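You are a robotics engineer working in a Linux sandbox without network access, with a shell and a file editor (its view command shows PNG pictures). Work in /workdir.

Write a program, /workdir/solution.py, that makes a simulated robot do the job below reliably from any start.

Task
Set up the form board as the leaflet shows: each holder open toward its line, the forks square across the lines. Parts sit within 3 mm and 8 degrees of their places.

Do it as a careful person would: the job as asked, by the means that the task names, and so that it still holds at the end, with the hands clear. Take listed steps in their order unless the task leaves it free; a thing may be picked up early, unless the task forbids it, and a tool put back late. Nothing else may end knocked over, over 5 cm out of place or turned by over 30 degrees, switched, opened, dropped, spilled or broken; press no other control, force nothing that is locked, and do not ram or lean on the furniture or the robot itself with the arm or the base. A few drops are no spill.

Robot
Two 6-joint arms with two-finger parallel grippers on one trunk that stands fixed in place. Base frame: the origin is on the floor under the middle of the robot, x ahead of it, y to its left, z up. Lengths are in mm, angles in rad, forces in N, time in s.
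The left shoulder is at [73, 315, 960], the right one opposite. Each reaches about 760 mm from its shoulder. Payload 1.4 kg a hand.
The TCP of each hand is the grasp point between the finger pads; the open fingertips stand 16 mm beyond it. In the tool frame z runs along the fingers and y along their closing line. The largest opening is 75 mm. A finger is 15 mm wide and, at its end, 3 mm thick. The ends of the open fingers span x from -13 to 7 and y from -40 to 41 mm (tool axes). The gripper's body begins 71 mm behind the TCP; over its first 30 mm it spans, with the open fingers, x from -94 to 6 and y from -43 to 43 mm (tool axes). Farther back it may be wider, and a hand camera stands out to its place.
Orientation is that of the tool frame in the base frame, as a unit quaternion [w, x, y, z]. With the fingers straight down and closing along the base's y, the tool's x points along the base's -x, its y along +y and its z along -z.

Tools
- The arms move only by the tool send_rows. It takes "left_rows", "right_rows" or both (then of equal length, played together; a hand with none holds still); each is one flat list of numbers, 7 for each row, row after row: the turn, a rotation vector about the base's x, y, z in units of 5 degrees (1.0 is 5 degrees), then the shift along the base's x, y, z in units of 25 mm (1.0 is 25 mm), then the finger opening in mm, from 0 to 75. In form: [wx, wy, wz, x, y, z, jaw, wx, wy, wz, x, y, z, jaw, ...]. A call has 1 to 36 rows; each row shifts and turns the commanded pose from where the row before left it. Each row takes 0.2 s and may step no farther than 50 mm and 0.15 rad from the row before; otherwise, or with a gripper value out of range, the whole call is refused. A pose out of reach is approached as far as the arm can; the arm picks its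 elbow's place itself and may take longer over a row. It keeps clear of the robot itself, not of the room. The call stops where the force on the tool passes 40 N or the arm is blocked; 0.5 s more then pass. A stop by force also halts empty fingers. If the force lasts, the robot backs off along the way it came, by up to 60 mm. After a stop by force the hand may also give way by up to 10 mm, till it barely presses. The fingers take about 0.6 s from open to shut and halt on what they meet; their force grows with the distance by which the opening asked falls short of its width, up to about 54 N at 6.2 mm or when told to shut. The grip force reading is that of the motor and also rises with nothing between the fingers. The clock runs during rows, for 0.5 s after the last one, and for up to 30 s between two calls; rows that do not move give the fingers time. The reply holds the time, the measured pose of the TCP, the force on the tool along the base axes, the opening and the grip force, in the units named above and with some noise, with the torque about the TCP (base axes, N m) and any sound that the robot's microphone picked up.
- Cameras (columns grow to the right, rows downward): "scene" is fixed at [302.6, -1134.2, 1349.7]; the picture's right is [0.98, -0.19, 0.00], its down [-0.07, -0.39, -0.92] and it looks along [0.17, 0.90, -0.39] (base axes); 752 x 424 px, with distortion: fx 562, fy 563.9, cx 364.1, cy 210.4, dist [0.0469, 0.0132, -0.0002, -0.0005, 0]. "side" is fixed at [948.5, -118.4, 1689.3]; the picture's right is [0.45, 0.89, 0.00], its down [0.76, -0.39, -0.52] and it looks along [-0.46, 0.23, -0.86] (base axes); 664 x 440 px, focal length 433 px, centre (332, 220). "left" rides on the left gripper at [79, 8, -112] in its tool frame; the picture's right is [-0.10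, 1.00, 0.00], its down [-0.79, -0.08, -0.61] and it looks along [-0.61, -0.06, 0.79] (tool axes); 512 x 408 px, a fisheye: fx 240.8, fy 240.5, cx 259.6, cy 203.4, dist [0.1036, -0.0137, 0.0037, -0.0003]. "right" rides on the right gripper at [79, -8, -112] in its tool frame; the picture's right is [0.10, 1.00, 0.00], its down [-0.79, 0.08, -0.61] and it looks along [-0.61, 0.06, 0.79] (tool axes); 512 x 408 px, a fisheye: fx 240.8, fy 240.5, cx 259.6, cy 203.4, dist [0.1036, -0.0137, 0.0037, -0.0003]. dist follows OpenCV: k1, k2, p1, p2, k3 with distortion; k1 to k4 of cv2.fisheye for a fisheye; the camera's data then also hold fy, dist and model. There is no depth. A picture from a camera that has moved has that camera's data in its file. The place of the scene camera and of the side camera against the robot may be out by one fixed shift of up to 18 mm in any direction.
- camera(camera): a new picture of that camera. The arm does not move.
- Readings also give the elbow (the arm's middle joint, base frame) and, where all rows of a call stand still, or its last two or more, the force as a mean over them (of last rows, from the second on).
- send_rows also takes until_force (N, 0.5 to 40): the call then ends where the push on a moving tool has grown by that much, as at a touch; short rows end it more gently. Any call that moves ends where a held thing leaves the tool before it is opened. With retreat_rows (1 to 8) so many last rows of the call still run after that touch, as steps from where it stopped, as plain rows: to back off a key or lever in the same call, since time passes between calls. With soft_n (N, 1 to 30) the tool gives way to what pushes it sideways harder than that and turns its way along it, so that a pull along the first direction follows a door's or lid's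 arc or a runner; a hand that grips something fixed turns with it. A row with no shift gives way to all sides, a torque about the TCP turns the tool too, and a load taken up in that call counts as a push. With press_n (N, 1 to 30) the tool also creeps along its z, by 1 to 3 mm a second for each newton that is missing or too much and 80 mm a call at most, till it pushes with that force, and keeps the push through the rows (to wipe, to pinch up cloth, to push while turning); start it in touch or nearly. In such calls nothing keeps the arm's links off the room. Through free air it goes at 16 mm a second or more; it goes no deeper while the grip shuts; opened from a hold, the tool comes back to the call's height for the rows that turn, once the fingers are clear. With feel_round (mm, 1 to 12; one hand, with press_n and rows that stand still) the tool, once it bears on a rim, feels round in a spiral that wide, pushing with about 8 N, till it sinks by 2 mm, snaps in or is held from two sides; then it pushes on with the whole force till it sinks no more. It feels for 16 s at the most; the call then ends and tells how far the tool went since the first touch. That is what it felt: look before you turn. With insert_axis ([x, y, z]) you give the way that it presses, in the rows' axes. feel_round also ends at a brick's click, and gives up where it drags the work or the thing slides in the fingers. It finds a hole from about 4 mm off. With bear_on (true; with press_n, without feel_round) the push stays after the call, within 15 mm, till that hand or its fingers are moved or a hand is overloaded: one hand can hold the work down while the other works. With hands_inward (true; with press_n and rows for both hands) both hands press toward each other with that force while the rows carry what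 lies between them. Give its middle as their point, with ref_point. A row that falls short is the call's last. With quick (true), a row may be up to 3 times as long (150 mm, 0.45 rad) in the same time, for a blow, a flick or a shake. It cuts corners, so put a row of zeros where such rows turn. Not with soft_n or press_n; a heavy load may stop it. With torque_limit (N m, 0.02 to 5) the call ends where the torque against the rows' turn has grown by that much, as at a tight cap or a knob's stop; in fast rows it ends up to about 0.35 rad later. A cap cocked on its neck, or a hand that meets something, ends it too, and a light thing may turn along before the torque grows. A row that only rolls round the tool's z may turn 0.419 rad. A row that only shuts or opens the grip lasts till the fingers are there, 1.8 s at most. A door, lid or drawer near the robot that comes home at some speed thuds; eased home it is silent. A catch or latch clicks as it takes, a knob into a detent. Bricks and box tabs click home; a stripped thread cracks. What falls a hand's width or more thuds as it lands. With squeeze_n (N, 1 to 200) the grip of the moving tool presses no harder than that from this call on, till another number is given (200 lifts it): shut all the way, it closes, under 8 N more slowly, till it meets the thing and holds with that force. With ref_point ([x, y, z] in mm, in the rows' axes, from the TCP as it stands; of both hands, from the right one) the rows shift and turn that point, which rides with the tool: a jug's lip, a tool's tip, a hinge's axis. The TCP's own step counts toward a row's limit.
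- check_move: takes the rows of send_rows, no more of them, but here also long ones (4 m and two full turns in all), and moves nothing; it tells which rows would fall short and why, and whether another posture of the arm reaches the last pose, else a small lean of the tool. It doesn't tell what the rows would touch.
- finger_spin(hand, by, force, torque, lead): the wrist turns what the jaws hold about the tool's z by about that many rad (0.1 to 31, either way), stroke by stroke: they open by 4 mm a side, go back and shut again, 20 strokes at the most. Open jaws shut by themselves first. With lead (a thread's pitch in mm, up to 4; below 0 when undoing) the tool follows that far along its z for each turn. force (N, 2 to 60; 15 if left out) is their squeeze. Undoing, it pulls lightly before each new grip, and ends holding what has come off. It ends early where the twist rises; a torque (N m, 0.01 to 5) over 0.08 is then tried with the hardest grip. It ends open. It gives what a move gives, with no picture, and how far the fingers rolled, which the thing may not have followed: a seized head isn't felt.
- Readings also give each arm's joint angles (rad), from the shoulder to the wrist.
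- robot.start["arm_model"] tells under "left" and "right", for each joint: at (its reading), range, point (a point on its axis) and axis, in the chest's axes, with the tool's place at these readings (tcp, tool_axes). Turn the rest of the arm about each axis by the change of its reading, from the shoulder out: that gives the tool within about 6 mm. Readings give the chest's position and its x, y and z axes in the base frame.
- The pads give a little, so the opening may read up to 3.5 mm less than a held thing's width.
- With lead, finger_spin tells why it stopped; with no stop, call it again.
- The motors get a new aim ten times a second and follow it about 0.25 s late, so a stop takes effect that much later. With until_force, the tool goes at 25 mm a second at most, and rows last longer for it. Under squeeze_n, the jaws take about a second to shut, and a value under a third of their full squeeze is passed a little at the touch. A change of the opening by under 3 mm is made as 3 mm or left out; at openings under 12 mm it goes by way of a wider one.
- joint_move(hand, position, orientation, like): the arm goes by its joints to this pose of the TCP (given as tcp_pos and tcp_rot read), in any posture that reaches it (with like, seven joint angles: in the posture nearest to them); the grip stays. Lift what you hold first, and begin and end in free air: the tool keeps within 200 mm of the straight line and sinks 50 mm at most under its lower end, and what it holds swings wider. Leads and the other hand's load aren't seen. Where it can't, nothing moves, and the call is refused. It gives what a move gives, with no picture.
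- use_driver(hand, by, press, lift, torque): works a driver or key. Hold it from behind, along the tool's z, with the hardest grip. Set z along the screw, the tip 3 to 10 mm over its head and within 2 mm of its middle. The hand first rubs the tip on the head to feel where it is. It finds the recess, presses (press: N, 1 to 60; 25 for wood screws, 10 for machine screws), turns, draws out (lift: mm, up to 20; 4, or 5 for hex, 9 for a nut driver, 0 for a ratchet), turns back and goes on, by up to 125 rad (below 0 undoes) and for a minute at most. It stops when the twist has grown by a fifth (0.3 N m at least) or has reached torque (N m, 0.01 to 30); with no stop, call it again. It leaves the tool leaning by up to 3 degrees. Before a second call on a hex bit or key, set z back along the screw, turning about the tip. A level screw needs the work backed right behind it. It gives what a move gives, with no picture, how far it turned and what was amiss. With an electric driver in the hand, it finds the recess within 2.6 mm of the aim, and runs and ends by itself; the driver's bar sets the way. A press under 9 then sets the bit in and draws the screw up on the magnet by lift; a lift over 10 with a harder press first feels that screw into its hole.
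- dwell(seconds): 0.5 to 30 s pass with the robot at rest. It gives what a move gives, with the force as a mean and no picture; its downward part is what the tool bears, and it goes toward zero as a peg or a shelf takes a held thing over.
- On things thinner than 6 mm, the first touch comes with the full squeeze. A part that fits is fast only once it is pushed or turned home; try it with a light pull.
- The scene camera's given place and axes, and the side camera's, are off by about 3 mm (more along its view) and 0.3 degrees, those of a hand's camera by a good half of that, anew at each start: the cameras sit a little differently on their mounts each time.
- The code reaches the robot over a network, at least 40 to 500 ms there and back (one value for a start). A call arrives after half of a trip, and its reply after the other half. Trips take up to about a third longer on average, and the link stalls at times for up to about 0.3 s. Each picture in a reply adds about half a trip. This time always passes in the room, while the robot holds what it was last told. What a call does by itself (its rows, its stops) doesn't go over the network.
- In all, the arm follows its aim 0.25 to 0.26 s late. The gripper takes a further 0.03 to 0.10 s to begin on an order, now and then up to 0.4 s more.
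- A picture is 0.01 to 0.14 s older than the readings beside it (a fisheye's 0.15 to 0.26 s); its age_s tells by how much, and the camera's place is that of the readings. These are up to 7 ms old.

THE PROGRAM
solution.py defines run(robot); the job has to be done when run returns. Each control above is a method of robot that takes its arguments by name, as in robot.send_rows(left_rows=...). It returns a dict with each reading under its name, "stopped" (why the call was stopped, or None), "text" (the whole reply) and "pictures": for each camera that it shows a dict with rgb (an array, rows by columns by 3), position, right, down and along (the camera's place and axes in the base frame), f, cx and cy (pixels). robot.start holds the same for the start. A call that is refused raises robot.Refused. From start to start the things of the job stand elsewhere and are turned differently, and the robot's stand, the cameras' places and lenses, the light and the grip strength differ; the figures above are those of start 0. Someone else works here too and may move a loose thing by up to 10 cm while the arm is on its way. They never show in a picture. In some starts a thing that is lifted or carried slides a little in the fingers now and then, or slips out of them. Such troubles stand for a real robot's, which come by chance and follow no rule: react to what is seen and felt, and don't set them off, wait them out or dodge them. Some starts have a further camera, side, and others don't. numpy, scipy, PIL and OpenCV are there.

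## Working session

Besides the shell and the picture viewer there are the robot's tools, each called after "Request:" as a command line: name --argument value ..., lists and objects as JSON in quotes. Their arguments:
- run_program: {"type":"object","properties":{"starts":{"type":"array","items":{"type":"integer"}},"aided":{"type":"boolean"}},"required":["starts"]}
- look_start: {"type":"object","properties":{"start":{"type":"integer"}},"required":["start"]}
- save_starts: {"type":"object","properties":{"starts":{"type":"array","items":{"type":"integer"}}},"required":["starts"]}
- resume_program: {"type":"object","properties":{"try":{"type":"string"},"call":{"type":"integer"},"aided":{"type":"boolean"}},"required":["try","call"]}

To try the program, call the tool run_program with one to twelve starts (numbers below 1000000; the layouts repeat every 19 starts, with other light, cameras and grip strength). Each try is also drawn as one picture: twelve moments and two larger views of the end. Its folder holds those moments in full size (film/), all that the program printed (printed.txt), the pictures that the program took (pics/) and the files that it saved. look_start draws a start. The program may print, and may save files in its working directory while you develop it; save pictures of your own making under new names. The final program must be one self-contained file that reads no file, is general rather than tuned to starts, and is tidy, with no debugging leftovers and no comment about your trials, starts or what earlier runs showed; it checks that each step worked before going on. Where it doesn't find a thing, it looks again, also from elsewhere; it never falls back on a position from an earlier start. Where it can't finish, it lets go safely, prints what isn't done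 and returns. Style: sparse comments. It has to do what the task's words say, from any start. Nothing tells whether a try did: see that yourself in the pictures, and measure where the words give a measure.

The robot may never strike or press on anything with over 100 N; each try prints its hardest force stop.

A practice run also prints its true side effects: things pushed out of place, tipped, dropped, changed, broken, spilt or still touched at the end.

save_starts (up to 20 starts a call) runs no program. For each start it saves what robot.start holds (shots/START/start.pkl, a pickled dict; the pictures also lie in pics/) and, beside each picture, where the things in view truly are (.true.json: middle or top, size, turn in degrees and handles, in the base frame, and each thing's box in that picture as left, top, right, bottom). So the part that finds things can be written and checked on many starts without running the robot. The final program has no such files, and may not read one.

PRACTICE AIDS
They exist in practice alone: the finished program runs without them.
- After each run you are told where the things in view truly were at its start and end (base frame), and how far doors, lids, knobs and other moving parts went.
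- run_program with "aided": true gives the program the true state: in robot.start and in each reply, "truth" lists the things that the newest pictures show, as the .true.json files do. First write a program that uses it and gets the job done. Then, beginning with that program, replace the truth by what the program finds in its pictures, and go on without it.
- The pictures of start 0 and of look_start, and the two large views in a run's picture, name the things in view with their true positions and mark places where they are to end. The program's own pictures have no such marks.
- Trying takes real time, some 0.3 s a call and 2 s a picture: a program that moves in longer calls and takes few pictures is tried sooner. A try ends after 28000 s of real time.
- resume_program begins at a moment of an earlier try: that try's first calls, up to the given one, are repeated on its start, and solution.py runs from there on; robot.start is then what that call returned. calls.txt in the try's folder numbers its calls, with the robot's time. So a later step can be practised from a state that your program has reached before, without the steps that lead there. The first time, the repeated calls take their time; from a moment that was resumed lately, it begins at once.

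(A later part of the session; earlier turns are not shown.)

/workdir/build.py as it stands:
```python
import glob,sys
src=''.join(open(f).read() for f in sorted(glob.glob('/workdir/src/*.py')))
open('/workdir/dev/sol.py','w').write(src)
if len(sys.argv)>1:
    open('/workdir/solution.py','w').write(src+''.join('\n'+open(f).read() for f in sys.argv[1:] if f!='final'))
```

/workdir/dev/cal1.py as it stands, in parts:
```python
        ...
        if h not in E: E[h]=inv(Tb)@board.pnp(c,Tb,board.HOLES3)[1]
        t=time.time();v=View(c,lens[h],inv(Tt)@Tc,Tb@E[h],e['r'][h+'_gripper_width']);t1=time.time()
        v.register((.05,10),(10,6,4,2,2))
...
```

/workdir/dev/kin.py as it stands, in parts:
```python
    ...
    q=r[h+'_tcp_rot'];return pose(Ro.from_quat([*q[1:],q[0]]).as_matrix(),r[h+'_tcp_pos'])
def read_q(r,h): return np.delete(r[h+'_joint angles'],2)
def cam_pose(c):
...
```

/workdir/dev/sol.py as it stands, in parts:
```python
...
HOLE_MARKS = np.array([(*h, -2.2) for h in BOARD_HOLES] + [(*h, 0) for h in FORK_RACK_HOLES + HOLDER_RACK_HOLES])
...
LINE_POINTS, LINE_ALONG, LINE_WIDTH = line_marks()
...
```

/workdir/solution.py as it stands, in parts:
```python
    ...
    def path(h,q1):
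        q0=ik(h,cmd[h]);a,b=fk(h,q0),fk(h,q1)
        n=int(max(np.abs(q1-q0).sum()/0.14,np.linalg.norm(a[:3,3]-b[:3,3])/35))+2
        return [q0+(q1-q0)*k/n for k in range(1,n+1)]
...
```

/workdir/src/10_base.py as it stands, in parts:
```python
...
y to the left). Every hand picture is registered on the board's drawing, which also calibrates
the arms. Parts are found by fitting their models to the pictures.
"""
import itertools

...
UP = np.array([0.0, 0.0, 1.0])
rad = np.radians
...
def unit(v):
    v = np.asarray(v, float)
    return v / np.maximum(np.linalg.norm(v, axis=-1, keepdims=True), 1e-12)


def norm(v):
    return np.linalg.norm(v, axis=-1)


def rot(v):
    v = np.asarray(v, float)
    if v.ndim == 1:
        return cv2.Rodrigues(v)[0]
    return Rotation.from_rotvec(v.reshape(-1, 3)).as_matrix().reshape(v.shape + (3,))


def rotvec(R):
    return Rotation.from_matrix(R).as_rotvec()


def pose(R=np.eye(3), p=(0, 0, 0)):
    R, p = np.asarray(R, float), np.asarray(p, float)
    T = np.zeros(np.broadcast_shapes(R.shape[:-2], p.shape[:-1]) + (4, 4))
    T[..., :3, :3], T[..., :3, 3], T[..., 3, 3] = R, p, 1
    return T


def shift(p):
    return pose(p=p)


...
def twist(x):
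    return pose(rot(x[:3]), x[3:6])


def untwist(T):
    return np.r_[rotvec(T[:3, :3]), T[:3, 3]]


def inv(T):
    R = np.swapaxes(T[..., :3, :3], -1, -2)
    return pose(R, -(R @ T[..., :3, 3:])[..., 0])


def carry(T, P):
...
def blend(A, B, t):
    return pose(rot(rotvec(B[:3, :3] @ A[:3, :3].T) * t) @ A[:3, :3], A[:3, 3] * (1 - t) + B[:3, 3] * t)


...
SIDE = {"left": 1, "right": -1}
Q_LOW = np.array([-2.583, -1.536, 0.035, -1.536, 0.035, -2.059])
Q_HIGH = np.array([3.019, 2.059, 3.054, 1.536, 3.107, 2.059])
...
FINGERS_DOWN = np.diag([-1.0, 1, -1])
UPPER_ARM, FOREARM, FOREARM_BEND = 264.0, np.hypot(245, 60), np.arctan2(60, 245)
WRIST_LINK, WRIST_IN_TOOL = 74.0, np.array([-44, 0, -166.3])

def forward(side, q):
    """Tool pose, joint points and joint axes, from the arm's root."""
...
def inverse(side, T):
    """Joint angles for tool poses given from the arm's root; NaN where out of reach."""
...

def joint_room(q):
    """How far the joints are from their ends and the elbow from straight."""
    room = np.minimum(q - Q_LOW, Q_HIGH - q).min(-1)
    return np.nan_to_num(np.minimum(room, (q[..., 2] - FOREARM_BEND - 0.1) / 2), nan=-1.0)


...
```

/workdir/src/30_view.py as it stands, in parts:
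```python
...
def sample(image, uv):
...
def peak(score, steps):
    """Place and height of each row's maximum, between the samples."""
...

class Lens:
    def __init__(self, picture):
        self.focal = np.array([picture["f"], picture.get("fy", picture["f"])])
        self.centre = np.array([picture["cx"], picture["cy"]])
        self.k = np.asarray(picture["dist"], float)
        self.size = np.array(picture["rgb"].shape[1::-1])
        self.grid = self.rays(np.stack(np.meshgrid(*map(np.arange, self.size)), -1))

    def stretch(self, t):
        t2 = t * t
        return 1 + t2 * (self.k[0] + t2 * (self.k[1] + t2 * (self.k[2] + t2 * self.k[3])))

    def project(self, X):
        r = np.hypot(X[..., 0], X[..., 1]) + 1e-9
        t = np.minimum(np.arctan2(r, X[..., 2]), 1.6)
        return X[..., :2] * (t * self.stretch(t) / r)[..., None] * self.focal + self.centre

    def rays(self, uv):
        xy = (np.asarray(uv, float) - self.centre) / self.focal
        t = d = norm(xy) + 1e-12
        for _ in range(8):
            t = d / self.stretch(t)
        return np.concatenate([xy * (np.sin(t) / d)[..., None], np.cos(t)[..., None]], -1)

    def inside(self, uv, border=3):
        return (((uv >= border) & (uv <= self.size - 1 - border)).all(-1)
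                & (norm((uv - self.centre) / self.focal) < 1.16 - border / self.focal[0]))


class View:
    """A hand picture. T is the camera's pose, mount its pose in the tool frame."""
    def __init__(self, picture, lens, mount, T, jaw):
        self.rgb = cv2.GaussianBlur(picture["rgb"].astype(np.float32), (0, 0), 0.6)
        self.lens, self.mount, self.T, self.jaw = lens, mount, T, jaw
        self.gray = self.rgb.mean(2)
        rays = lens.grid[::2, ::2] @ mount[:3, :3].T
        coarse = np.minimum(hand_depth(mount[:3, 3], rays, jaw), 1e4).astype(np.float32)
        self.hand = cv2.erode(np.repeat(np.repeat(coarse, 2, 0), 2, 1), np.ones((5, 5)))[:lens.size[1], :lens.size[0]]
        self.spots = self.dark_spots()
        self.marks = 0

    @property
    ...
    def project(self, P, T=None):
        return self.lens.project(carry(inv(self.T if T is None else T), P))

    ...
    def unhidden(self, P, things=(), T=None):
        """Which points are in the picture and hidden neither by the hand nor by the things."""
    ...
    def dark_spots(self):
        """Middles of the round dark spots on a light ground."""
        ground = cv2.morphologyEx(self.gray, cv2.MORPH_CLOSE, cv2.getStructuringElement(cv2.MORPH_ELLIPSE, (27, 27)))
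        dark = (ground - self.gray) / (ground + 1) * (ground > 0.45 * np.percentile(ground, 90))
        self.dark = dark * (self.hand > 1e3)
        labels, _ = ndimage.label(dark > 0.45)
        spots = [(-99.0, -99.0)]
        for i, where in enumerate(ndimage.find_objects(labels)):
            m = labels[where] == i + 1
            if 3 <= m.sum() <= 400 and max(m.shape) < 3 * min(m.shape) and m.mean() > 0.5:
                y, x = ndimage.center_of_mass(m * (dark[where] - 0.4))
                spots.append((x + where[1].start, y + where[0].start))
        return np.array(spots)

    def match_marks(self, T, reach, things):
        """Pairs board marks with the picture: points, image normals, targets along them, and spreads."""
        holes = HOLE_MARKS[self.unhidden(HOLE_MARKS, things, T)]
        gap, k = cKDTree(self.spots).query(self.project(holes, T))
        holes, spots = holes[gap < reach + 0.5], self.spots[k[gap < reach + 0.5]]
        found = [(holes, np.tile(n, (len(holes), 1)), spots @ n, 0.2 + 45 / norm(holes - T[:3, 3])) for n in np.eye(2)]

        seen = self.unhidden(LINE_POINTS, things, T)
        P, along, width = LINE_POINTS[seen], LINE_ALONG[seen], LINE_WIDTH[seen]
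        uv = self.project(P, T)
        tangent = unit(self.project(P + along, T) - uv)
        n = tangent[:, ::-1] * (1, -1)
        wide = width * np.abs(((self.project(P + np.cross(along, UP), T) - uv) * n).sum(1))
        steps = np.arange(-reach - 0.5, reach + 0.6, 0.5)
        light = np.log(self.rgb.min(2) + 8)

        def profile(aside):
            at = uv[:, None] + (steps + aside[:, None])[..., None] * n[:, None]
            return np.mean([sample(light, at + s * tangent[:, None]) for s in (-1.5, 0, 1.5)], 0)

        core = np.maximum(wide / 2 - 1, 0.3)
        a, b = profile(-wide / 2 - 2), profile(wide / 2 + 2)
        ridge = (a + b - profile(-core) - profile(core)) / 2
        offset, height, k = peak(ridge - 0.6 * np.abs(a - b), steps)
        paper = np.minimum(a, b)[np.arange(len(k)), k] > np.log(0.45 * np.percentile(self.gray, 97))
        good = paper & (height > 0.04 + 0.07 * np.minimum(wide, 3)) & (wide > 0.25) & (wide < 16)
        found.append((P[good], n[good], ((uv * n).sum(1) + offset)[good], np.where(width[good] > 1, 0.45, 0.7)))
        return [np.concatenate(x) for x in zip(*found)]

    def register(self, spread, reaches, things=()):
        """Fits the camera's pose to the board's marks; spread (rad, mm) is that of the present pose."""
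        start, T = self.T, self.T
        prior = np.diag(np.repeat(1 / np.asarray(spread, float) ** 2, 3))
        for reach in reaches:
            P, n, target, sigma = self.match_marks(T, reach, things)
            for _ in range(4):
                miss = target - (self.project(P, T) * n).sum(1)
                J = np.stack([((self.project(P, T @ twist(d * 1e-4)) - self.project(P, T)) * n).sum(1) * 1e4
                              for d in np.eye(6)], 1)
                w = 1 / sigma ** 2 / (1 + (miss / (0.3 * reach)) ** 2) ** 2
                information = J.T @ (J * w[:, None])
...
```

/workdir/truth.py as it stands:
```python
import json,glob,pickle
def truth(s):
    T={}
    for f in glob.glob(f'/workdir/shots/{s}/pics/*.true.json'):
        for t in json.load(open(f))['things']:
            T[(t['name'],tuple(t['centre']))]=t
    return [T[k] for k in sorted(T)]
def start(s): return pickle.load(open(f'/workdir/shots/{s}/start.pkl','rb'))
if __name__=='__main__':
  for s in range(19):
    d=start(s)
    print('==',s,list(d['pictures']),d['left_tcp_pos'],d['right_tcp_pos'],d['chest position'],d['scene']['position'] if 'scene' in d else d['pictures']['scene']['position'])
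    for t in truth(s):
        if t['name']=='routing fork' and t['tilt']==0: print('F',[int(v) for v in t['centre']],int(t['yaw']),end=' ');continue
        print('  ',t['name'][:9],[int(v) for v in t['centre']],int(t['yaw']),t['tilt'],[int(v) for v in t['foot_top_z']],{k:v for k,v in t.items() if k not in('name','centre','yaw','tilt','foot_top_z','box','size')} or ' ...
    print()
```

```bash
cd /workdir && python3 - <<'E'
s=open('src/30_view.py').read()
a=s.index('    def match_marks');
s=s[:a]+'''    def match_marks(self, T, reach, things):
        """Pairs board marks with the picture: points, image normals, targets along them, and spreads."""
        holes = HOLE_MARKS[self.unhidden(HOLE_MARKS, things, T)]
        holes = holes[(T[2, 3] - holes[:, 2]) / norm(holes - T[:3, 3]) ** 2 > 1 / 900]
        gap, k = cKDTree(self.spots).query(self.project(holes, T))
        expected = 2 * len(holes)
        holes, spots = holes[gap < reach + 0.5], self.spots[k[gap < reach + 0.5]]
        found = [(holes, np.tile(n, (len(holes), 1)), spots @ n, 0.2 + 45 / norm(holes - T[:3, 3]), np.ones(len(holes)))
                 for n in np.eye(2)]

        seen = self.unhidden(LINE_POINTS, things, T)
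        P, along, width = LINE_POINTS[seen], LINE_ALONG[seen], LINE_WIDTH[seen]
        uv = self.project(P, T)
        tangent = unit(self.project(P + along, T) - uv)
        n = tangent[:, ::-1] * (1, -1)
        wide = width * np.abs(((self.project(P + np.cross(along, UP), T) - uv) * n).sum(1))
        steps = np.arange(-reach - 0.5, reach + 0.6, 0.5)

        def profile(aside):
            at = uv[:, None] + (steps + aside[:, None])[..., None] * n[:, None]
            return np.mean([sample(self.ink, at + s * tangent[:, None]) for s in (-1.5, 0, 1.5)], 0)

        core = np.maximum(wide / 2 - 1, 0.3)
        a, b = profile(-wide / 2 - 2), profile(wide / 2 + 2)
        ridge = (a + b - profile(-core) - profile(core)) / 2
        offset, height, k = peak(ridge - 0.6 * np.abs(a - b), steps)
        paper = np.minimum(a, b)[np.arange(len(k)), k] > np.log(0.45 * self.white)
        good = paper & (height > 0.04 + 0.07 * np.minimum(wide, 3)) & (wide > 0.25) & (wide < 16)
        plain = 0.25 * ((wide > 1.2) & (wide < 16))
        found.append((P[good], n[good], ((uv * n).sum(1) + offset)[good], np.where(width[good] > 1, 0.45, 0.7), plain[good]))
        return [np.concatenate(x) for x in zip(*found)], expected + plain.sum()

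    def register(self, start, covariance, things=(), T=None, widest=None):
        """Fits the camera's pose to the board's marks, given its expected pose and the covariance of that."""
        T = start if T is None else T
        prior = np.linalg.inv(covariance)
        spread = np.sqrt(np.trace(covariance[:3, :3]) + np.trace(covariance[3:, 3:]) / 200 ** 2) * self.lens.focal[0]
        widest = widest or np.clip(2.5 * spread, 3, 10)
        for reach in [r for r in (10, 7, 4.5, 3) if r <= widest] + [2, 2]:
            (P, n, target, sigma, worth), expected = self.match_marks(T, reach, things)
            for _ in range(4):
                uv = self.project(P, T)
                miss = target - (uv * n).sum(1)
                J = np.stack([((self.project(P, T @ d) - uv) * n).sum(1) / NUDGE for d in NUDGES], 1)
                w = 1 / sigma / (1 + (miss / (0.3 * reach)) ** 2)
                A, b, at = J * w[:, None], miss * w, T
                T = T @ twist(np.linalg.solve(A.T @ A + prior, A.T @ b - prior @ untwist(inv(start) @ T)))
        marks = float(worth @ np.exp(-(miss / 1.2) ** 2))
        reduced = np.linalg.qr(np.vstack([np.c_[A, b], np.zeros((7, 7))]), mode="r")[:6]
        return Fix(T, at, reduced[:, :6], reduced[:, 6], marks, marks / max(expected, 1), expected)

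    def board_guesses(self, T, count=8):
        """Camera poses that lay the board's holes on the dark spots; only T's height and tilt need be near."""
        votes = []
        yaws = rot(UP * rad(np.arange(-30, 31, 3.0))[:, None])
        holes = HOLE_MARKS @ np.swapaxes(yaws, 1, 2)
        for ax, ay in itertools.product(rad(np.arange(-8, 9, 2.0)), repeat=2):
            R = rot((ax, ay, 0)) @ T[:3, :3]
            rays = self.lens.rays(self.spots[1:]) @ R.T
            rays = rays[rays[:, 2] < -0.4]
            centres = (rays * T[2, 3] / -rays[:, 2:])[None, :, None, :2] - holes[:, None, :, :2]
            for yaw, found in zip(yaws, centres):
                cell = np.clip(found.reshape(-1, 2) / 6 + 100, 0, 199).astype(int)
                grid = np.bincount(cell @ (200, 1), minlength=200 ** 2).reshape(200, 200).astype(np.float32)
                grid = cv2.GaussianBlur(grid[1:-1, 1:-1], (3, 3), 1.0)
                best = (np.array(np.unravel_index(grid.argmax(), grid.shape)) - 98.5) * 6
                votes.append((grid.max(), inv(pose(yaw, (*best, 0))) @ pose(R, (0, 0, T[2, 3]))))
        return [v[1] for v in sorted(votes, key=lambda v: -v[0])[:count]]
'''
s=s.replace('''class Lens:''','''NUDGE = 1e-4
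NUDGES = [twist(d * NUDGE) for d in np.eye(6)]
Fix = collections.namedtuple("Fix", "T at A b marks share expected")


class Lens:''')
s=s.replace('''        self.spots = self.dark_spots()
        self.marks = 0
''','''        self.ink = np.log(self.rgb.min(2) + 8)
        self.white = np.percentile(self.gray, 97)
        self.spots = self.dark_spots()
''').replace("        self.dark = dark * (self.hand > 1e3)\n","")
open('src/30_view.py','w').write(s)
s=open('src/10_base.py').read().replace("import itertools","import collections\nimport itertools")
s=s.replace("return np.r_[rotvec(T[:3, :3]), T[:3, 3]]","return np.concatenate([rotvec(T[..., :3, :3]), T[..., :3, 3]], -1)").replace("return pose(rot(x[:3]), x[3:6])","x = np.asarray(x, float)\n    return pose(rot(x[..., :3]), x[..., 3:6])")
s=s.replace("    return Rotation.from_matrix(R).as_rotvec()","    return Rotation.from_matrix(R.reshape(-1, 3, 3)).as_rotvec().reshape(R.shape[:-1])")
s=s.replace('''    return Rotation.from_rotvec(v.reshape(-1, 3)).as_matrix().reshape(v.shape + (3,))''','''    return Rotation.from_rotvec(np.nan_to_num(v.reshape(-1, 3))).as_matrix().reshape(v.shape + (3,))''')
s=s.replace('''def joint_room''','''def gravity_torque(side, q):
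    tool, points, axes = forward(side, q)
    centres = np.concatenate([(points[..., 1:5, :] + points[..., 2:, :]) / 2, carry(tool, (-40, 0, -95))[..., None, :]], -2)
    moments = np.cross(centres[..., None, :, :] - points[..., None, :], -9.81e-3 * UP)
    return ((moments * axes[..., None, :]).sum(-1) * LINK_MASS * (np.arange(6)[:, None] <= np.arange(1, 6))).sum(-1)


def joint_room''').replace("WRIST_LINK, WRIST","LINK_MASS = np.array([1.5, 1.0, 0.47, 0.4, 0.7])\nWRIST_LINK, WRIST",1)
open('src/10_base.py','w').write(s)
E
cat > src/40_arm.py <<'E'


# ---------------------------------------------------------------- an arm and its calibration

BOARD_GUESS = np.array([460.0, -30, 760])
# joint offsets, sag per N m, play against the last way, play with the load, wind-up, root pose, camera mount
CALIBRATION_MEAN = np.r_[np.zeros(6), np.array([0, 0.6, 0.7, 4.5, 4, 0, -2.6, -0.3, -0.3, -0.7, -0.7, -0.7,
                                                0, 0, 0, 1.7, 1.7, 1.7]) * 1e-3, [-0.08] * 6, np.zeros(12)]
CALIBRATION_SPREAD = np.r_[np.array([15, 15, 15, 45, 45, 45, 0.01, 0.3, 0.5, 2, 2, 2] + [0.6] * 12) * 1e-3, [0.03] * 6,
                           0.008, 0.015, 0.3, 200, 200, 15, [0.003] * 3, [1.7] * 3]
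POSE_NOISE = np.array([1.5e-3] * 3 + [0.3] * 3)
PLAY = 0.005
FRICTION, FRICTION_PER_LOAD = np.array([4.2, 3.5, 3.5, 6.5, 8.5, 7.3]) * 1e-3, 1.1e-3


class Stopped(Exception):
    pass


class Arm:
    def __init__(self, robot, name):
        self.robot, self.name, self.side = robot, name, SIDE[name]
        self.root_in_base = np.asarray(robot.start["chest position"], float).round() + (60, 300 * self.side, 0)
        self.x, self.covariance = CALIBRATION_MEAN.copy(), np.diag(CALIBRATION_SPREAD ** 2)
        self.root_guess = shift(self.root_in_base - BOARD_GUESS)
        self.fixes, self.way, self.q = [], np.zeros(6), None
        self.read(robot.start)
        self.aim, self.jaw = self.q.copy(), self.width
        self.sent = forward(self.side, self.q)[0]
        picture = self.picture(robot.start)
        self.lens = Lens(picture)
        self.given_mount = inv(self.sent) @ self.given_camera(picture)

    def picture(self, reply=None):
        if reply is None or self.name not in reply["pictures"]:
            reply = self.robot.camera(camera=self.name)
        return reply["pictures"][self.name]

    def given_camera(self, picture):
        R = Rotation.from_matrix(np.array([picture[k] for k in ("right", "down", "along")]).T).as_matrix()
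        return pose(R, picture["position"] - self.root_in_base)

    def read(self, reply):
        q = np.delete(np.asarray(reply[self.name + "_joint angles"], float), 2)
        if self.q is not None:
            self.way = np.clip(self.way + 2 * (q - self.q) / PLAY, -1, 1)
        self.q, self.width = q, reply[self.name + "_gripper_width"]
        self.force = np.asarray(reply[self.name + "_contact_force"], float)
        self.reply = reply

    # ---- where the hand truly is

    def joint_error(self, x, torque, way=0, lag=0):
        return (x[..., :6] + x[..., 6:12] * torque + x[..., 12:18] * way + x[..., 18:24] * np.tanh(torque / 0.05)
                + x[..., 24:30] * lag)

    def root(self, x):
        return self.root_guess @ twist(x[..., 30:36])

    def mount(self, x):
        return self.given_mount @ twist(x[..., 36:42])

    def tool_at(self, x, q, torque, way, lag):
        return self.root(x) @ forward(self.side, q + self.joint_error(x, torque, way, lag))[0]

    @property
    def state(self):
        return self.q, gravity_torque(self.side, self.q), self.way.copy(), self.aim - self.q

    @property
    def tool(self):
        return self.tool_at(self.x, *self.state)

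    def links(self, q):
        """Tool poses and joint points in the board's frame for joint readings q."""
        tool, points, _ = forward(self.side, q + self.joint_error(self.x, gravity_torque(self.side, q)))
        return self.root(self.x) @ tool, carry(self.root(self.x), points)

    def solve(self, T, rough=False):
        """The joint readings at which the tool truly is at T."""
        q = inverse(self.side, inv(self.root(self.x)) @ T) - self.x[:6]
        return q if rough else q + self.x[:6] - self.joint_error(self.x, gravity_torque(self.side, q))

    def cameras(self, states):
        """Camera poses for the states, under the calibration and under each of its nudges."""
        x = (self.x + np.vstack([np.zeros(len(self.x)), np.diag(CALIBRATION_SPREAD * NUDGE)]))[:, None]
        return self.tool_at(x, *map(np.array, zip(*states))) @ self.mount(x)

    def calibrate(self, rounds=2):
        states, fixes = zip(*self.fixes)
        noise = np.ones((len(fixes), 1, 1)) * POSE_NOISE
        noise[-1] *= 0.5
        A, b, at = (np.array([getattr(f, k) for f in fixes]) for k in ("A", "b", "at"))
        whiten = np.linalg.inv(np.linalg.cholesky(np.eye(6) + A * noise ** 2 @ np.swapaxes(A, 1, 2)))
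        for k in range(rounds):
            miss = (whiten @ (A @ untwist(inv(at) @ self.cameras(states))[..., None] - b[..., None]))[..., 0]
            w = 1 / np.sqrt(1 + (miss[0] ** 2).sum(-1, keepdims=True) / 20) if k else 1.0
            J, r = ((miss[1:] - miss[0]) * w).reshape(len(self.x), -1).T / NUDGE, (miss[0] * w).ravel()
            covariance = np.linalg.inv(J.T @ J + np.eye(len(self.x)))
            pull = J.T @ r + (self.x - CALIBRATION_MEAN) / CALIBRATION_SPREAD
            self.x = self.x - covariance @ pull * CALIBRATION_SPREAD
        self.covariance = covariance * np.outer(CALIBRATION_SPREAD, CALIBRATION_SPREAD)

    def look(self, things=(), held=None, reply=None):
        """Takes a picture, places it by the board's marks and improves the calibration with it."""
        state = self.state
        cameras = self.cameras([state])[:, 0]
        J = untwist(inv(cameras[0]) @ cameras[1:]).T / NUDGE / CALIBRATION_SPREAD
        T, covariance = cameras[0], J @ self.covariance @ J.T + np.diag((1.5 * POSE_NOISE) ** 2)
        view = View(self.picture(reply), self.lens, self.mount(self.x), T, self.width)
        things = list(things) + ([(held[0], view.tool @ held[1])] if held else [])
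        unsure = np.sqrt(np.trace(covariance[:3, :3])) > 0.015
        fix = view.register(T, covariance, things)
        if fix.share < 0.6 and (unsure or fix.expected > 20):
            others = [view.register(T, covariance * 9, things, guess, 7) for guess in view.board_guesses(T)]
            fix = max([fix] + [f for f in others if f.marks > 14 and f.share > 0.55], key=lambda f: f.marks)
        view.placed = fix.share > 0.5 and fix.marks > (14 if unsure else 3)
        view.sure, view.arm, view.state, view.fix = view.placed or not unsure, self, state, fix
        if view.placed:
            view.T = fix.T
            self.fixes.append((state, fix))
            self.calibrate(6 if unsure else 2)
            view.mount = self.mount(self.x)
        return view

    # ---- moving

    def friction(self, q):
        return FRICTION + FRICTION_PER_LOAD * np.abs(gravity_torque(self.side, q))

    def send(self, aims, jaw=None, **options):
        """Sends joint aims as rows, one each 0.2 s."""
        self.jaw = self.jaw if jaw is None else float(np.clip(jaw, 0, 75))
        rows = []
        for q, T in zip(aims, forward(self.side, np.asarray(aims))[0]):
            w, d = rotvec(T[:3, :3] @ self.sent[:3, :3].T), T[:3, 3] - self.sent[:3, 3]
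            n = int(max(norm(w) / 0.148, norm(d) / 49)) + 1
            rows += [[*(w / n / rad(5)), *(d / n / 25), self.jaw]] * n
            self.sent, self.aim = T, q
        for i in range(0, len(rows), 36):
            reply = self.robot.send_rows(**{self.name + "_rows": np.ravel(rows[i:i + 36]).tolist()}, **options)
            self.read(reply)
            if reply["stopped"]:
                self.aim = self.q.copy()
                self.sent = forward(self.side, self.q)[0]
                raise Stopped(reply["stopped"])

    def follow(self, path, jaw=None, rest=1, **options):
        """Takes the joints along a path of readings, leading each one by its friction."""
        steps = np.diff(np.vstack([self.q, path]), axis=0)
        before, lead, aims = self.q.copy(), (self.aim - self.q) / self.friction(self.q), []
        for q, step, friction in zip(path, steps, self.friction(path)):
            lead = np.clip(np.where(lead * step > 0, lead, 0) + step / 0.0015, -1, 1)
            aims.append(q + lead * friction)
        self.send(aims + aims[-1:] * rest, jaw, **options)
        self.way = np.where(np.abs(steps[-3:].sum(0)) > PLAY, np.sign(steps[-3:].sum(0)), self.way)

    def paced(self, path, speed):
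        """Resamples a dense joint path into rows that start and end softly; speed in mm/s."""
        tools = forward(self.side, path)[0]
        steps = np.maximum(norm(np.diff(tools[:, :3, 3], axis=0)), 330 * norm(untwist(inv(tools[:-1]) @ tools[1:])[:, :3]))
        s = np.r_[0, np.cumsum(steps + 1e-6)]
        ramp = np.minimum(0.2 * speed, 2.0 * 1.7 ** np.arange(200))
        n = 1
        while True:
            pace = np.minimum(np.minimum(0.2 * speed, 3 * ramp[:n]), ramp[:n][::-1])
            if pace.sum() >= s[-1] or n == len(ramp):
                break
            n += 1
        return np.stack([np.interp(np.cumsum(pace) * s[-1] / pace.sum(), s, q) for q in path.T], 1)

    def travel(self, stops, speed=230, **options):
        """Goes through joint postures."""
        stops = [self.q] + list(stops)
        dense = np.vstack([np.linspace(a, b, 30) for a, b in zip(stops[:-1], stops[1:])])
        self.follow(self.paced(dense, speed), **options)

    def glide(self, *poses, speed=80, **options):
        """Goes straight through tool poses."""
        poses = [self.links(self.q)[0]] + list(poses)
        dense = self.solve(np.array([blend(a, b, t) for a, b in zip(poses[:-1], poses[1:]) for t in np.linspace(0, 1, 12)]))
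        dense = dense[np.isfinite(dense).all(1)]
        self.follow(self.paced(np.vstack([self.q, np.clip(dense, Q_LOW + 0.02, Q_HIGH - 0.02)]), speed), **options)
E
cat > dev/harness.py <<'E'


# ---- development harness
import pickle as _pk, time as _time, sys as _sys
np.set_printoptions(precision=2, suppress=True, linewidth=190)
class Recorder:
    def __init__(s, robot):
        s.robot=robot; s.start=robot.start; s.Refused=robot.Refused; s.f=open('calls.pkl','wb'); s.put('start',{},robot.start); s.n=0
    def put(s,name,kw,r):
        r=dict(r)
        if 'pictures' in r:
            r['pictures']={k:dict(p,rgb=cv2.imencode('.png',p['rgb'])[1]) for k,p in r['pictures'].items()}
        _pk.dump((name,kw,r),s.f); s.f.flush()
    def __getattr__(s,name):
        def call(**kw):
            r=getattr(s.robot,name)(**kw); s.put(name,kw,r); s.n+=1; s.last=r; return r
        return call
def load_calls(d):
    out=[];f=open(d+'/calls.pkl','rb')
    while True:
        try: n,kw,r=_pk.load(f)
        except (EOFError,_pk.UnpicklingError): return out
        for p in r.get('pictures',{}).values(): p['rgb']=cv2.imdecode(p['rgb'],1)
        out.append((n,kw,r))
class Replay:
    class Refused(Exception): pass
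    class End(BaseException): pass
    def __init__(s,d): s.calls=load_calls(d); s.start=s.calls[0][2]; s.n=0
    def __getattr__(s,name):
        def call(**kw):
            s.n+=1
            if s.n>=len(s.calls) or s.calls[s.n][0]!=name: raise s.End(f'{s.n} {name}')
            s.last=s.calls[s.n][2]; return s.last
        return call
def true_board(start):
    f=min(tuple(t['centre']) for t in start['truth'] if t['name']=='routing fork');return np.array([f[0]-25,f[1]-308,760.])
def aimed(arm,p,tilt=0,roll=0,side=0):
    r=arm.root(arm.x)[:3,3];a=np.arctan2(p[1]-r[1],p[0]-r[0])
    return pose(rot([0,0,a])@rot([0,-rad(tilt),0])@rot([rad(side),0,0])@rot([0,0,rad(roll)])@FINGERS_DOWN,p)
E
cat > dev/e1.py <<'E'
def run(robot):
    if not isinstance(robot,Replay): robot=Recorder(robot)
    A={h:Arm(robot,h) for h in SIDE}
    def look(a,**k):
        t=_time.process_time();T=a.tool;v=a.look(**k)
        print(a.name,'look',v.placed,'%.0f %.2f'%(v.fix.marks,v.fix.share),untwist(inv(T)@a.tool)*[1e3,1e3,1e3,1,1,1],'%.2f'%(_time.process_time()-t),a.root_in_base-a.root(a.x)[:3,3])
    for a in A.values(): look(a,reply=robot.start)
    for a in A.values(): a.travel([inverse(a.side,pose(rot([0,0,a.side*.9])@rot([0,-.25,0])@FINGERS_DOWN,[200,260*a.side,40]))])
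    rng=np.random.default_rng(1)
    def err(a,T):
        e=a.q-a.solve(T);return str((a.links(a.q)[0][:3,3]-T[:3,3]).round(1))+' '+str((e*1e3).round(0).astype(int))
    for a in A.values():
        park=a.q.copy()
        for p,t,r,s in [((-60,120,170),20,0,0),((-60,30,150),25,70,0),((-60,200,150),15,-70,15)]:
            a.travel([a.solve(aimed(a,np.array(p)*(1,a.side,1),t,r*a.side,s))]);look(a)
        for k in range(8):
            while 1:
                T=aimed(a,[rng.uniform(-100,80),a.side*rng.uniform(0,200),95],rng.uniform(0,35),rng.uniform(-90,90))
                if min(joint_room(a.solve(T)),joint_room(a.solve(shift([0,0,50])@T)))>.08: break
            a.travel([a.solve(shift([0,0,50])@T)]);print('  travel',err(a,shift([0,0,50])@T))
            a.glide(T,speed=[30,80][k%2]);print('  glide ',err(a,T))
            q=a.solve(T)
            if k%4<2:
                for i in range(3):
                    e=q-a.q;a.send([np.where(abs(e)>.001,q+np.sign(e)*a.friction(q),(a.aim+q)/2)]*2);print('    edge',err(a,T))
            else:
                a.send([q+a.friction(q)*f for f in (1.5,1.5,-1.3,-1.3,1.15,1.15,-1,-1,.85,.85,-.7,-.7,.5,.5,0)]);print('    dith',err(a,T))
            a.send([q]*5);print('    centre',err(a,T))
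            if k%4==3: look(a)
            a.glide(shift([0,0,50])@T)
        a.travel([park])
E
python3 build.py dev/harness.py dev/e1.py && cd dev && cat > z4.py <<'E'
from sol import *
import pickle,time,sys;sys.path.insert(0,'..')
from truth import start
np.set_printoptions(precision=1,suppress=True,linewidth=190)
class R: pass
for s in range(0,38):
    r=R();r.start=start(s);o=str(s)
    for h in SIDE:
        a=Arm(r,h);t=time.time();v=a.look(reply=r.start);o+=' | %s %d %4.0f %.2f %s %.1fs'%(h,v.placed,v.fix.marks,v.fix.share,inv(a.root(a.x))[:3,3]+a.root_in_base,time.time()-t)
    print(o)
E
python3 z4.py
```

```text
0 | left 0    8 0.38 [460. -30. 760.] 0.7s | right 1   46 0.96 [499.2 109.6 759. ] 0.7s
1 | left 1   30 0.95 [450.6 -84.  758.2] 0.7s | right 1   88 0.91 [ 418.1 -106.6  757.9] 0.9s
2 | left 1   55 0.84 [458.2  -5.3 757.6] 0.9s | right 1   66 0.93 [457.1  -4.7 757.4] 0.8s
3 | left 1   16 0.72 [478.4 -13.7 769.5] 0.2s | right 1   63 0.91 [474.1 -63.5 757.2] 0.9s
4 | left 1   26 0.99 [459.6  46.7 758.5] 0.8s | right 1   43 0.64 [462.3  44.7 760.9] 0.8s
5 | left 0    0 0.00 [460. -30. 760.] 0.5s | right 1   61 0.83 [467.4 -46.2 757.7] 0.6s
6 | left 1   28 0.93 [ 459.6 -107.4  754.5] 0.6s | right 1   61 0.84 [467.  -95.1 756.1] 0.8s
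7 | left 0    2 0.08 [460. -30. 760.] 0.5s | right 1   77 0.89 [459.2 -99.5 758.3] 0.7s
8 | left 1   53 0.87 [463.9 -53.  761.8] 0.2s | right 1   56 0.75 [471.8 -62.8 757.8] 0.5s
9 | left 1   22 0.88 [399.3 -81.5 753.5] 0.6s | right 1   62 0.90 [ 442.  -115.9  758.3] 0.8s
10 | left 1   22 0.83 [460.6 -56.2 764.6] 0.2s | right 1   75 0.88 [455.8 -49.2 757.3] 1.0s
11 | left 1   29 0.79 [567.7 -43.7 759.5] 0.9s | right 1   36 0.92 [553.1 -32.4 761.7] 0.7s
12 | left 1   28 0.94 [372.  -48.3 755.9] 0.9s | right 1   73 0.97 [362.3 -50.2 756.5] 0.9s
13 | left 0    4 0.15 [460. -30. 760.] 0.8s | right 1   42 0.81 [519.6 -92.2 757.4] 0.9s
14 | left 0    2 0.09 [460. -30. 760.] 0.8s | right 1   37 0.73 [511.6  68.6 758.6] 0.7s
15 | left 1   22 0.73 [ 443.2 -120.9  754.5] 0.6s | right 1   81 0.84 [ 467.5 -156.8  753.2] 0.8s
16 | left 0    0 0.00 [460. -30. 760.] 0.7s | right 1   80 0.94 [411.6  98.8 755.8] 1.0s
17 | left 1   19 0.85 [500.3 -12.7 759. ] 0.8s | right 1   74 0.92 [458.8 -48.7 757.8] 0.2s
18 | left 1   55 0.88 [ 442.7 -158.7  758.2] 1.0s | right 1   86 0.93 [ 465.4 -156.   757.4] 1.0s
19 | left 0    6 0.18 [460. -30. 760.] 0.8s | right 1   39 0.84 [498.5 112.1 760.6] 0.8s
20 | left 1   22 0.72 [444.8 -71.9 753.2] 0.8s | right 1   60 0.83 [ 426.5 -104.6  761.3] 0.8s
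21 | left 1   22 0.99 [457.4  -9.8 758.1] 0.8s | right 1   69 0.93 [455.2  -6.5 759.2] 0.8s
22 | left 1   16 0.72 [483.8 -10.5 768.7] 0.2s | right 1   67 0.92 [469.9 -65.2 758.7] 0.9s
23 | left 1   16 0.69 [457.7  -5.8 760. ] 0.2s | right 1   64 0.95 [460.7  42.8 759. ] 0.8s
24 | left 1   51 0.75 [474.9 -44.8 756.8] 0.9s | right 1   58 0.80 [463.6 -48.5 759.2] 0.9s
25 | left 1   18 0.70 [492.5 -23.5 774.2] 0.2s | right 1   47 0.78 [467.5 -95.2 759.4] 0.9s
26 | left 0    4 0.11 [460. -30. 760.] 0.8s | right 1   79 0.94 [ 461.9 -100.2  758.2] 1.0s
27 | left 1   42 0.78 [462.9 -53.4 761.1] 0.2s | right 1   69 0.91 [471.3 -62.5 759.2] 0.6s
28 | left 1   14 0.57 [398.1 -17.4 762.8] 0.5s | right 1   80 0.90 [ 409.9 -119.3  758.1] 0.7s
29 | left 1   60 0.87 [458.1 -49.4 756.6] 0.7s | right 1   65 0.93 [454.9 -54.3 759.5] 0.8s
30 | left 0    3 0.12 [460. -30. 760.] 0.6s | right 1   39 0.92 [552.3 -33.4 758.1] 0.8s
31 | left 1   72 0.89 [365.1 -52.5 757.8] 0.9s | right 1   70 0.93 [364.8 -50.5 757.6] 0.8s
32 | left 0    2 0.08 [460. -30. 760.] 0.6s | right 1   34 0.63 [517.1 -90.4 760.9] 0.6s
33 | left 1   21 0.86 [513.1  46.4 757.2] 0.8s | right 1   35 0.93 [477.5  66.5 759.8] 0.7s
34 | left 1   22 0.84 [ 439.9 -122.8  753.6] 0.6s | right 1   49 0.93 [ 475.1 -160.   760.7] 0.8s
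35 | left 1   75 0.89 [402.1  95.8 754.6] 0.7s | right 1   77 0.91 [411.3  94.6 757.8] 0.6s
36 | left 1   21 0.94 [491.7 -25.9 754.4] 0.5s | right 1   61 0.85 [462.7 -47.4 758.7] 0.2s
37 | left 0    2 0.08 [460. -30. 760.] 0.8s | right 1   49 0.70 [ 461.7 -158.1  759. ] 0.8s
```

```bash
cd /workdir && python3 - <<'E'
s=open('src/40_arm.py').read()
s=s.replace('''        view.placed = fix.share > 0.5 and fix.marks > (14 if unsure else 3)''','''        view.placed = fix.share > 0.5 and fix.marks > (30 if unsure else 3)''')
s=s.replace('''    def calibrate(self''','''    def adopt(self, other):
        """Takes the board's place from the other arm as a first guess."""
        self.root_guess = other.root(other.x) @ shift(self.root_in_base - other.root_in_base)

    def calibrate(self''')
open('src/40_arm.py','w').write(s)
s=open('dev/e1.py').read()
s=s.replace("    for a in A.values(): look(a,reply=robot.start)\n","    look(A['right'],reply=robot.start);A['left'].adopt(A['right'])\n")
open('dev/e1.py','w').write(s)
E
python3 build.py dev/harness.py dev/e1.py
```

```text
(no output)
```

Request:
run_program --starts '[2,3]' --aided true

```text
start 2: the program ran to its end; ended at 270 s after 116 calls; force stops 0; side effects: none; picture: runs/008_start2/film.png
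truly, at the start (base frame, mm): clip nest middle [353.0, 472.0, 762.0], turned 175.0 degrees; clip nest middle [556.0, 443.0, 762.0], turned 14.0 degrees; guide post middle [506.0, 273.0, 760.0], turned -172.0 degrees; guide post middle [476.0, 443.0, 777.0], turned -26.0 degrees; guide post middle [600.0, 273.0, 760.0], turned -90.0 degrees; guide post middle [280.0, 149.0, 776.0], turned 86.0 degrees; routing fork middle [485.0, 362.0, 783.0], turned -90.0 degrees; routing fork middle [485.0, 308.0, 783.0], turned -90.0 degrees; routing fork middle [535.0, 362.0, 783.0], turned -90.0 degrees; routing fork middle [535.0, 308.0, 783.0], turned -96.0 degrees; routing fork middle [585.0, 362.0, 783.0], turned -90.0 degrees; connector holder middle [446.0, -455.0, 762.0], turned 104.0 degrees; connector holder middle [279.0, -246.0, 758.0], turned 58.0 degrees; connector holder middle [630.0, -314.0, 758.0], turned -96.0 degrees; connector holder middle [287.0, -360.0, 762.0], turned 123.0 degrees
truly, at the end (base frame, mm): clip nest middle [353.0, 472.0, 762.0], turned 175.0 degrees; clip nest middle [556.0, 443.0, 762.0], turned 14.0 degrees; guide post middle [506.0, 273.0, 760.0], turned -172.0 degrees; guide post middle [476.0, 443.0, 777.0], turned -26.0 degrees; guide post middle [600.0, 273.0, 760.0], turned -90.0 degrees; guide post middle [280.0, 149.0, 776.0], turned 86.0 degrees; routing fork middle [485.0, 362.0, 783.0], turned -90.0 degrees; routing fork middle [485.0, 308.0, 783.0], turned -90.0 degrees; routing fork middle [535.0, 362.0, 783.0], turned -90.0 degrees; routing fork middle [535.0, 308.0, 783.0], turned -96.0 degrees; routing fork middle [585.0, 362.0, 783.0], turned -90.0 degrees; connector holder middle [446.0, -455.0, 762.0], turned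 104.0 degrees; connector holder middle [279.0, -246.0, 758.0], turned 58.0 degrees; connector holder middle [630.0, -314.0, 758.0], turned -96.0 degrees; connector holder middle [287.0, -360.0, 762.0], turned 123.0 degrees
  2 -4  0]
    dith [-0.8  0.4 -1.6] [-1  4  0  1 -2  0]
    centre [-0.8  0.4 -1.6] [-1  4  0  1 -2  0]
left look True 40 0.87 [ 0.23 -1.38  1.43 -0.56 -0.11 -0.75] 0.20 [458.7    0.86 760.28]
right look True 68 0.83 [-4.4  -5.04 -3.64  0.82 -0.64 -0.48] 0.25 [455.15  -4.28 761.02]
right look True 89 0.90 [ 1.14 -2.59 -0.09  0.68  0.78  0.34] 0.23 [455.89  -6.94 761.56]
right look True 63 0.92 [-3.94  5.13 -1.71  1.65 -0.45 -0.52] 0.23 [454.9   -2.92 757.16]
  travel [ 0.4  0.  -0.7] [-2  3 -2  0 -4  4]
  glide  [-0.5 -0.4 -2. ] [ 0  4  1 -1  1  1]
    edge [-0.3 -0.3 -1.2] [ 0  2  1 -1  1  1]
    edge [-0.2 -0.2 -0.8] [ 0  1  1 -1  1  1]
    edge [ 0.4  0.1 -0.2] [ 0  1 -1 -1  1  1]
    centre [ 0.8 -0.7 -0.9] [-2  2  1 -5  1  1]
  travel [-0.4 -1.1 -1.7] [-4  5  0  2 -4 -4]
  glide  [-0.5 -0.1 -2. ] [ 0  9 -5  5 -1 -1]
    edge [-1.4 -1.3 -3.5] [-1  7  4 -2  1  0]
    edge [-2.  -1.5 -2.4] [0 4 2 5 3 0]
    edge [ 0.7  0.5 -0.1] [ 0  2 -2 -2 -1  0]
    centre [ 1.  -0.6 -0.8] [-3  4 -2 -2 -1 -1]
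  travel [ 0.1 -0.7 -2.2] [  0  11 -10  10   2  -5]
  glide  [-0.9  0.9 -0.9] [ 0  6 -6  8 -7  0]
    dith [-0.8 -0.6 -3. ] [ 0  8 -1  1  2 -1]
    centre [-0.8 -0.6 -3. ] [ 0  8 -1  1  2 -1]
  travel [ 0.4 -2.3 -2.7] [-3  6  0  1  5 -4]
  glide  [ 0.5 -0.3 -1.8] [-1  8 -6  3  1  1]
    dith [ 0.4 -1.1 -4.5] [-1 11  0 -4  4 -1]
    centre [ 0.3 -1.  -4.6] [-1 11  0 -4  4  1]
right look True 55 0.89 [ 0.87 -2.96 -0.5  -1.08  0.67  0.82] 0.20 [454.29  -1.62 759.58]
  travel [ 0.6 -0.8 -1. ] [-1  8 -5  4  6  7]
  glide  [ 0.1 -0.2 -1.4] [ 1  8 -4  3  4  0]
    edge [ 0.7 -0.5 -1.3] [-2  8 -4  1  1  0]
    edge [ 0.3  0.5 -1.3] [ 1  8 -4  1  1  0]
    edge [ 1.  -1.1 -1.3] [-4  8 -4  1  1  0]
    centre [ 0.3 -0.7 -1.5] [-2  8 -4  3  1  0]
  travel [-0.2  0.1 -1.6] [-2  8 -4  4 -5 -3]
  glide  [-0.1  0.3 -1.4] [-1 11 -9  8 -4 -3]
    edge [ 0.9 -0.3 -1. ] [-1  9 -9  6  2 -1]
    edge [ 0.   0.2 -0.5] [-3  4 -2  1 -7 -1]
    edge [ 0.1  0.5 -0.9] [-1  4 -1 -1 -4  3]
    centre [-0.  -0.3 -0.9] [-3  4 -1  1 -4  3]
  travel [ 1.7 -1.1 -1. ] [-2  8 -9  4  6  2]
  glide  [-0.6  1.3 -0.4] [ 3  5 -9 12 -1  0]
    dith [-0.4 -0.6 -3.7] [-1 11 -5  5 -1  0]
    centre [-0.4 -0.6 -3.7] [-1 11 -5  5 -1  0]
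  travel [ 1.6 -2.2 -1.9] [-4  9 -8  8  6 -1]
  glide  [ 0.  -0.9 -0.3] [-2  4 -6  9  0  3]
    dith [-0.1 -1.8 -2. ] [-2  4  2  1  2  0]
    centre [-0.2 -1.8 -2.5] [-2  5  2  1  2  0]
right look True 52 0.82 [ 1.37  0.58 -2.25 -0.42  0.06 -0.23] 0.21 [456.33  -2.24 760.33]

start 3: the program ran to its end; ended at 281 s after 116 calls; force stops 0; side effects: none; picture: runs/008_start3/film.png
truly, at the start (base frame, mm): clip nest middle [714.0, 158.0, 762.0], turned 51.0 degrees; clip nest middle [744.0, 338.0, 762.0], turned -105.0 degrees; guide post middle [279.0, 144.0, 776.0], turned 62.0 degrees; guide post middle [351.0, 450.0, 777.0], turned 137.0 degrees; guide post middle [670.0, 231.0, 776.0], turned -15.0 degrees; guide post middle [443.0, 223.0, 760.0], turned -23.0 degrees; routing fork middle [485.0, 312.0, 783.0], turned -90.0 degrees; routing fork middle [485.0, 258.0, 783.0], turned -90.0 degrees; routing fork middle [535.0, 312.0, 783.0], turned -90.0 degrees; routing fork middle [535.0, 258.0, 783.0], turned -90.0 degrees; routing fork middle [585.0, 312.0, 783.0], turned -90.0 degrees; connector holder middle [477.0, -307.0, 758.0], turned -1.0 degrees; connector holder middle [302.0, -312.0, 758.0], turned -172.0 degrees; connector holder middle [289.0, -447.0, 762.0], turned 60.0 degrees; connector holder middle [377.0, -491.0, 762.0], turned -26.0 degrees
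truly, at the end (base frame, mm): clip nest middle [714.0, 158.0, 762.0], turned 51.0 degrees; clip nest middle [744.0, 338.0, 762.0], turned -105.0 degrees; guide post middle [279.0, 144.0, 776.0], turned 62.0 degrees; guide post middle [351.0, 450.0, 777.0], turned 137.0 degrees; guide post middle [670.0, 231.0, 776.0], turned -15.0 degrees; guide post middle [443.0, 223.0, 760.0], turned -23.0 degrees; routing fork middle [485.0, 312.0, 783.0], turned -90.0 degrees; routing fork middle [485.0, 258.0, 783.0], turned -90.0 degrees; routing fork middle [535.0, 312.0, 783.0], turned -90.0 degrees; routing fork middle [535.0, 258.0, 783.0], turned -90.0 degrees; routing fork middle [585.0, 312.0, 783.0], turned -90.0 degrees; connector holder middle [477.0, -307.0, 758.0], turned -1.0 degrees; connector holder middle [302.0, -312.0, 758.0], turned -172.0 degrees; connector holder middle [289.0, -447.0, 762.0], turned 60.0 degrees; connector holder middle [377.0, -491.0, 762.0], turned -26.0 degrees
de  [-0.6  0.1 -1.2] [-2  2  1  1 -8 -9]
    dith [-1.4  1.3 -1.1] [0 0 4 1 1 1]
    centre [-1.5  1.  -1.2] [ 0  0  4  1 -1  1]
left look True 46 0.90 [-0.52 -1.18 -0.84  0.28  0.87  0.92] 0.21 [457.98 -52.32 759.74]
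right look True 77 0.91 [-0.23 -4.26 -2.07  2.77 -2.94 -0.62] 0.23 [472.29 -54.7  761.67]
right look True 88 0.88 [-0.02 -3.49 -0.78 -0.46  1.03 -0.66] 0.23 [470.94 -55.95 759.71]
right look True 60 0.88 [-3.79  1.9   0.65  1.41 -0.1  -0.07] 0.22 [471.06 -53.54 756.81]
  travel [-1.2 -1.2 -1.4] [-2 -1  7 -3  0  3]
  glide  [-0.6 -1.6 -0.5] [-2  0  1  2  4 -3]
    edge [ 0.8  0.7 -0.2] [ 0  0  1 -7 -1  2]
    edge [ 0.2 -0.6 -0.4] [-2  0  1 -2  0 -5]
    edge [-1.3 -0.  -0.9] [0 0 1 2 0 6]
    centre [-1.3 -0.  -0.9] [0 0 1 2 0 6]
  travel [-2.  -1.6 -1.3] [-4  0  4  5 -2 -5]
  glide  [-1.7 -0.4 -1.4] [0 1 3 2 0 3]
    edge [ 0.1 -1.5 -0.6] [-4  1  0  0  0 -6]
    edge [-0.4  0.6 -0.2] [2 0 0 0 0 1]
    edge [-0.2 -1.5 -0.6] [-4  1  0  2  0 -1]
    centre [-0.5 -0.8 -0.6] [-2  1  0  2  0 -1]
  travel [-3.2 -0.6 -3.5] [ 1  1 10  1  4  0]
  glide  [-1.3 -0.9 -0.8] [-2  2 -1  7 -1  0]
    dith [-0.8 -0.9 -1.1] [ 0  2  0  3  4 -2]
    centre [-0.5 -0.8 -0.8] [ 0  2 -1  3  4 -2]
  travel [-1.4 -1.7 -1.4] [-1 -1  7  0  4  2]
  glide  [-1.1 -0.2 -0.5] [-1  2 -2  7 -3 -2]
    dith [ 0.4 -0.5  0.4] [-2 -2  3 -4  0  4]
    centre [ 0.2 -0.   0.4] [-1 -2  3 -4  0  4]
right look True 59 0.93 [ 0.64  0.24 -0.7  -0.15  0.47  0.42] 0.21 [471.37 -53.15 757.77]
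  travel [-0.7 -1.7 -0.9] [-3 -2  6 -3  2  0]
  glide  [-1.5  1.6 -1.1] [ 4  2  0  4 -4  3]
    edge [ 0.5 -0.9 -0.5] [ 0  2  1 -3  5 -2]
    edge [-0.1  0.4 -0.2] [ 2  0  1 -2  2  6]
    edge [ 0.3 -0.4 -0.1] [ 0  0  1 -2  2 -1]
    centre [-0.   0.2 -0.7] [ 2  2  1 -2  2 -1]
  travel [-1.3 -0.5 -1.8] [-3  6 -1  5 -5 -3]
  glide  [-0.7  1.  -1.4] [ 2  9 -6  7 -2  0]
    edge [-1.4 -1.5 -2.2] [-3  2  7 -4  2  0]
    edge [-2.2  0.8  0.3] [ 2 -1  1  8 -2  2]
    edge [ 0.3 -1.7 -0.3] [-3  0  1 -2  4 -5]
    centre [ 0.1 -0.7 -0.3] [ 0  0  1 -2  4 -5]
  travel [-0.5  0.3 -2.4] [ 3  8 -5  6  8  3]
  glide  [-0.4 -1.5 -2.1] [ -2   9 -10  13   4   1]
    dith [-1.5 -1.1 -3.1] [-2  5  2  2  1  3]
    centre [-0.5 -0.1 -2.3] [0 5 0 0 2 3]
  travel [-0.9 -2.5 -2.4] [-1  3  4  3  6  5]
  glide  [-0.6 -0.1 -2.8] [ 1  8 -2  2 -1 -6]
    dith [-1.1 -0.7 -2.9] [ 1  8 -2  4  2  4]
    centre [-0.1 -0.4 -2.6] [ 1  8 -2  0  4  3]
right look True 56 0.87 [ 1.06 -0.23 -1.07 -0.69  0.01 -0.04] 0.22 [472.94 -54.09 759.11]
```

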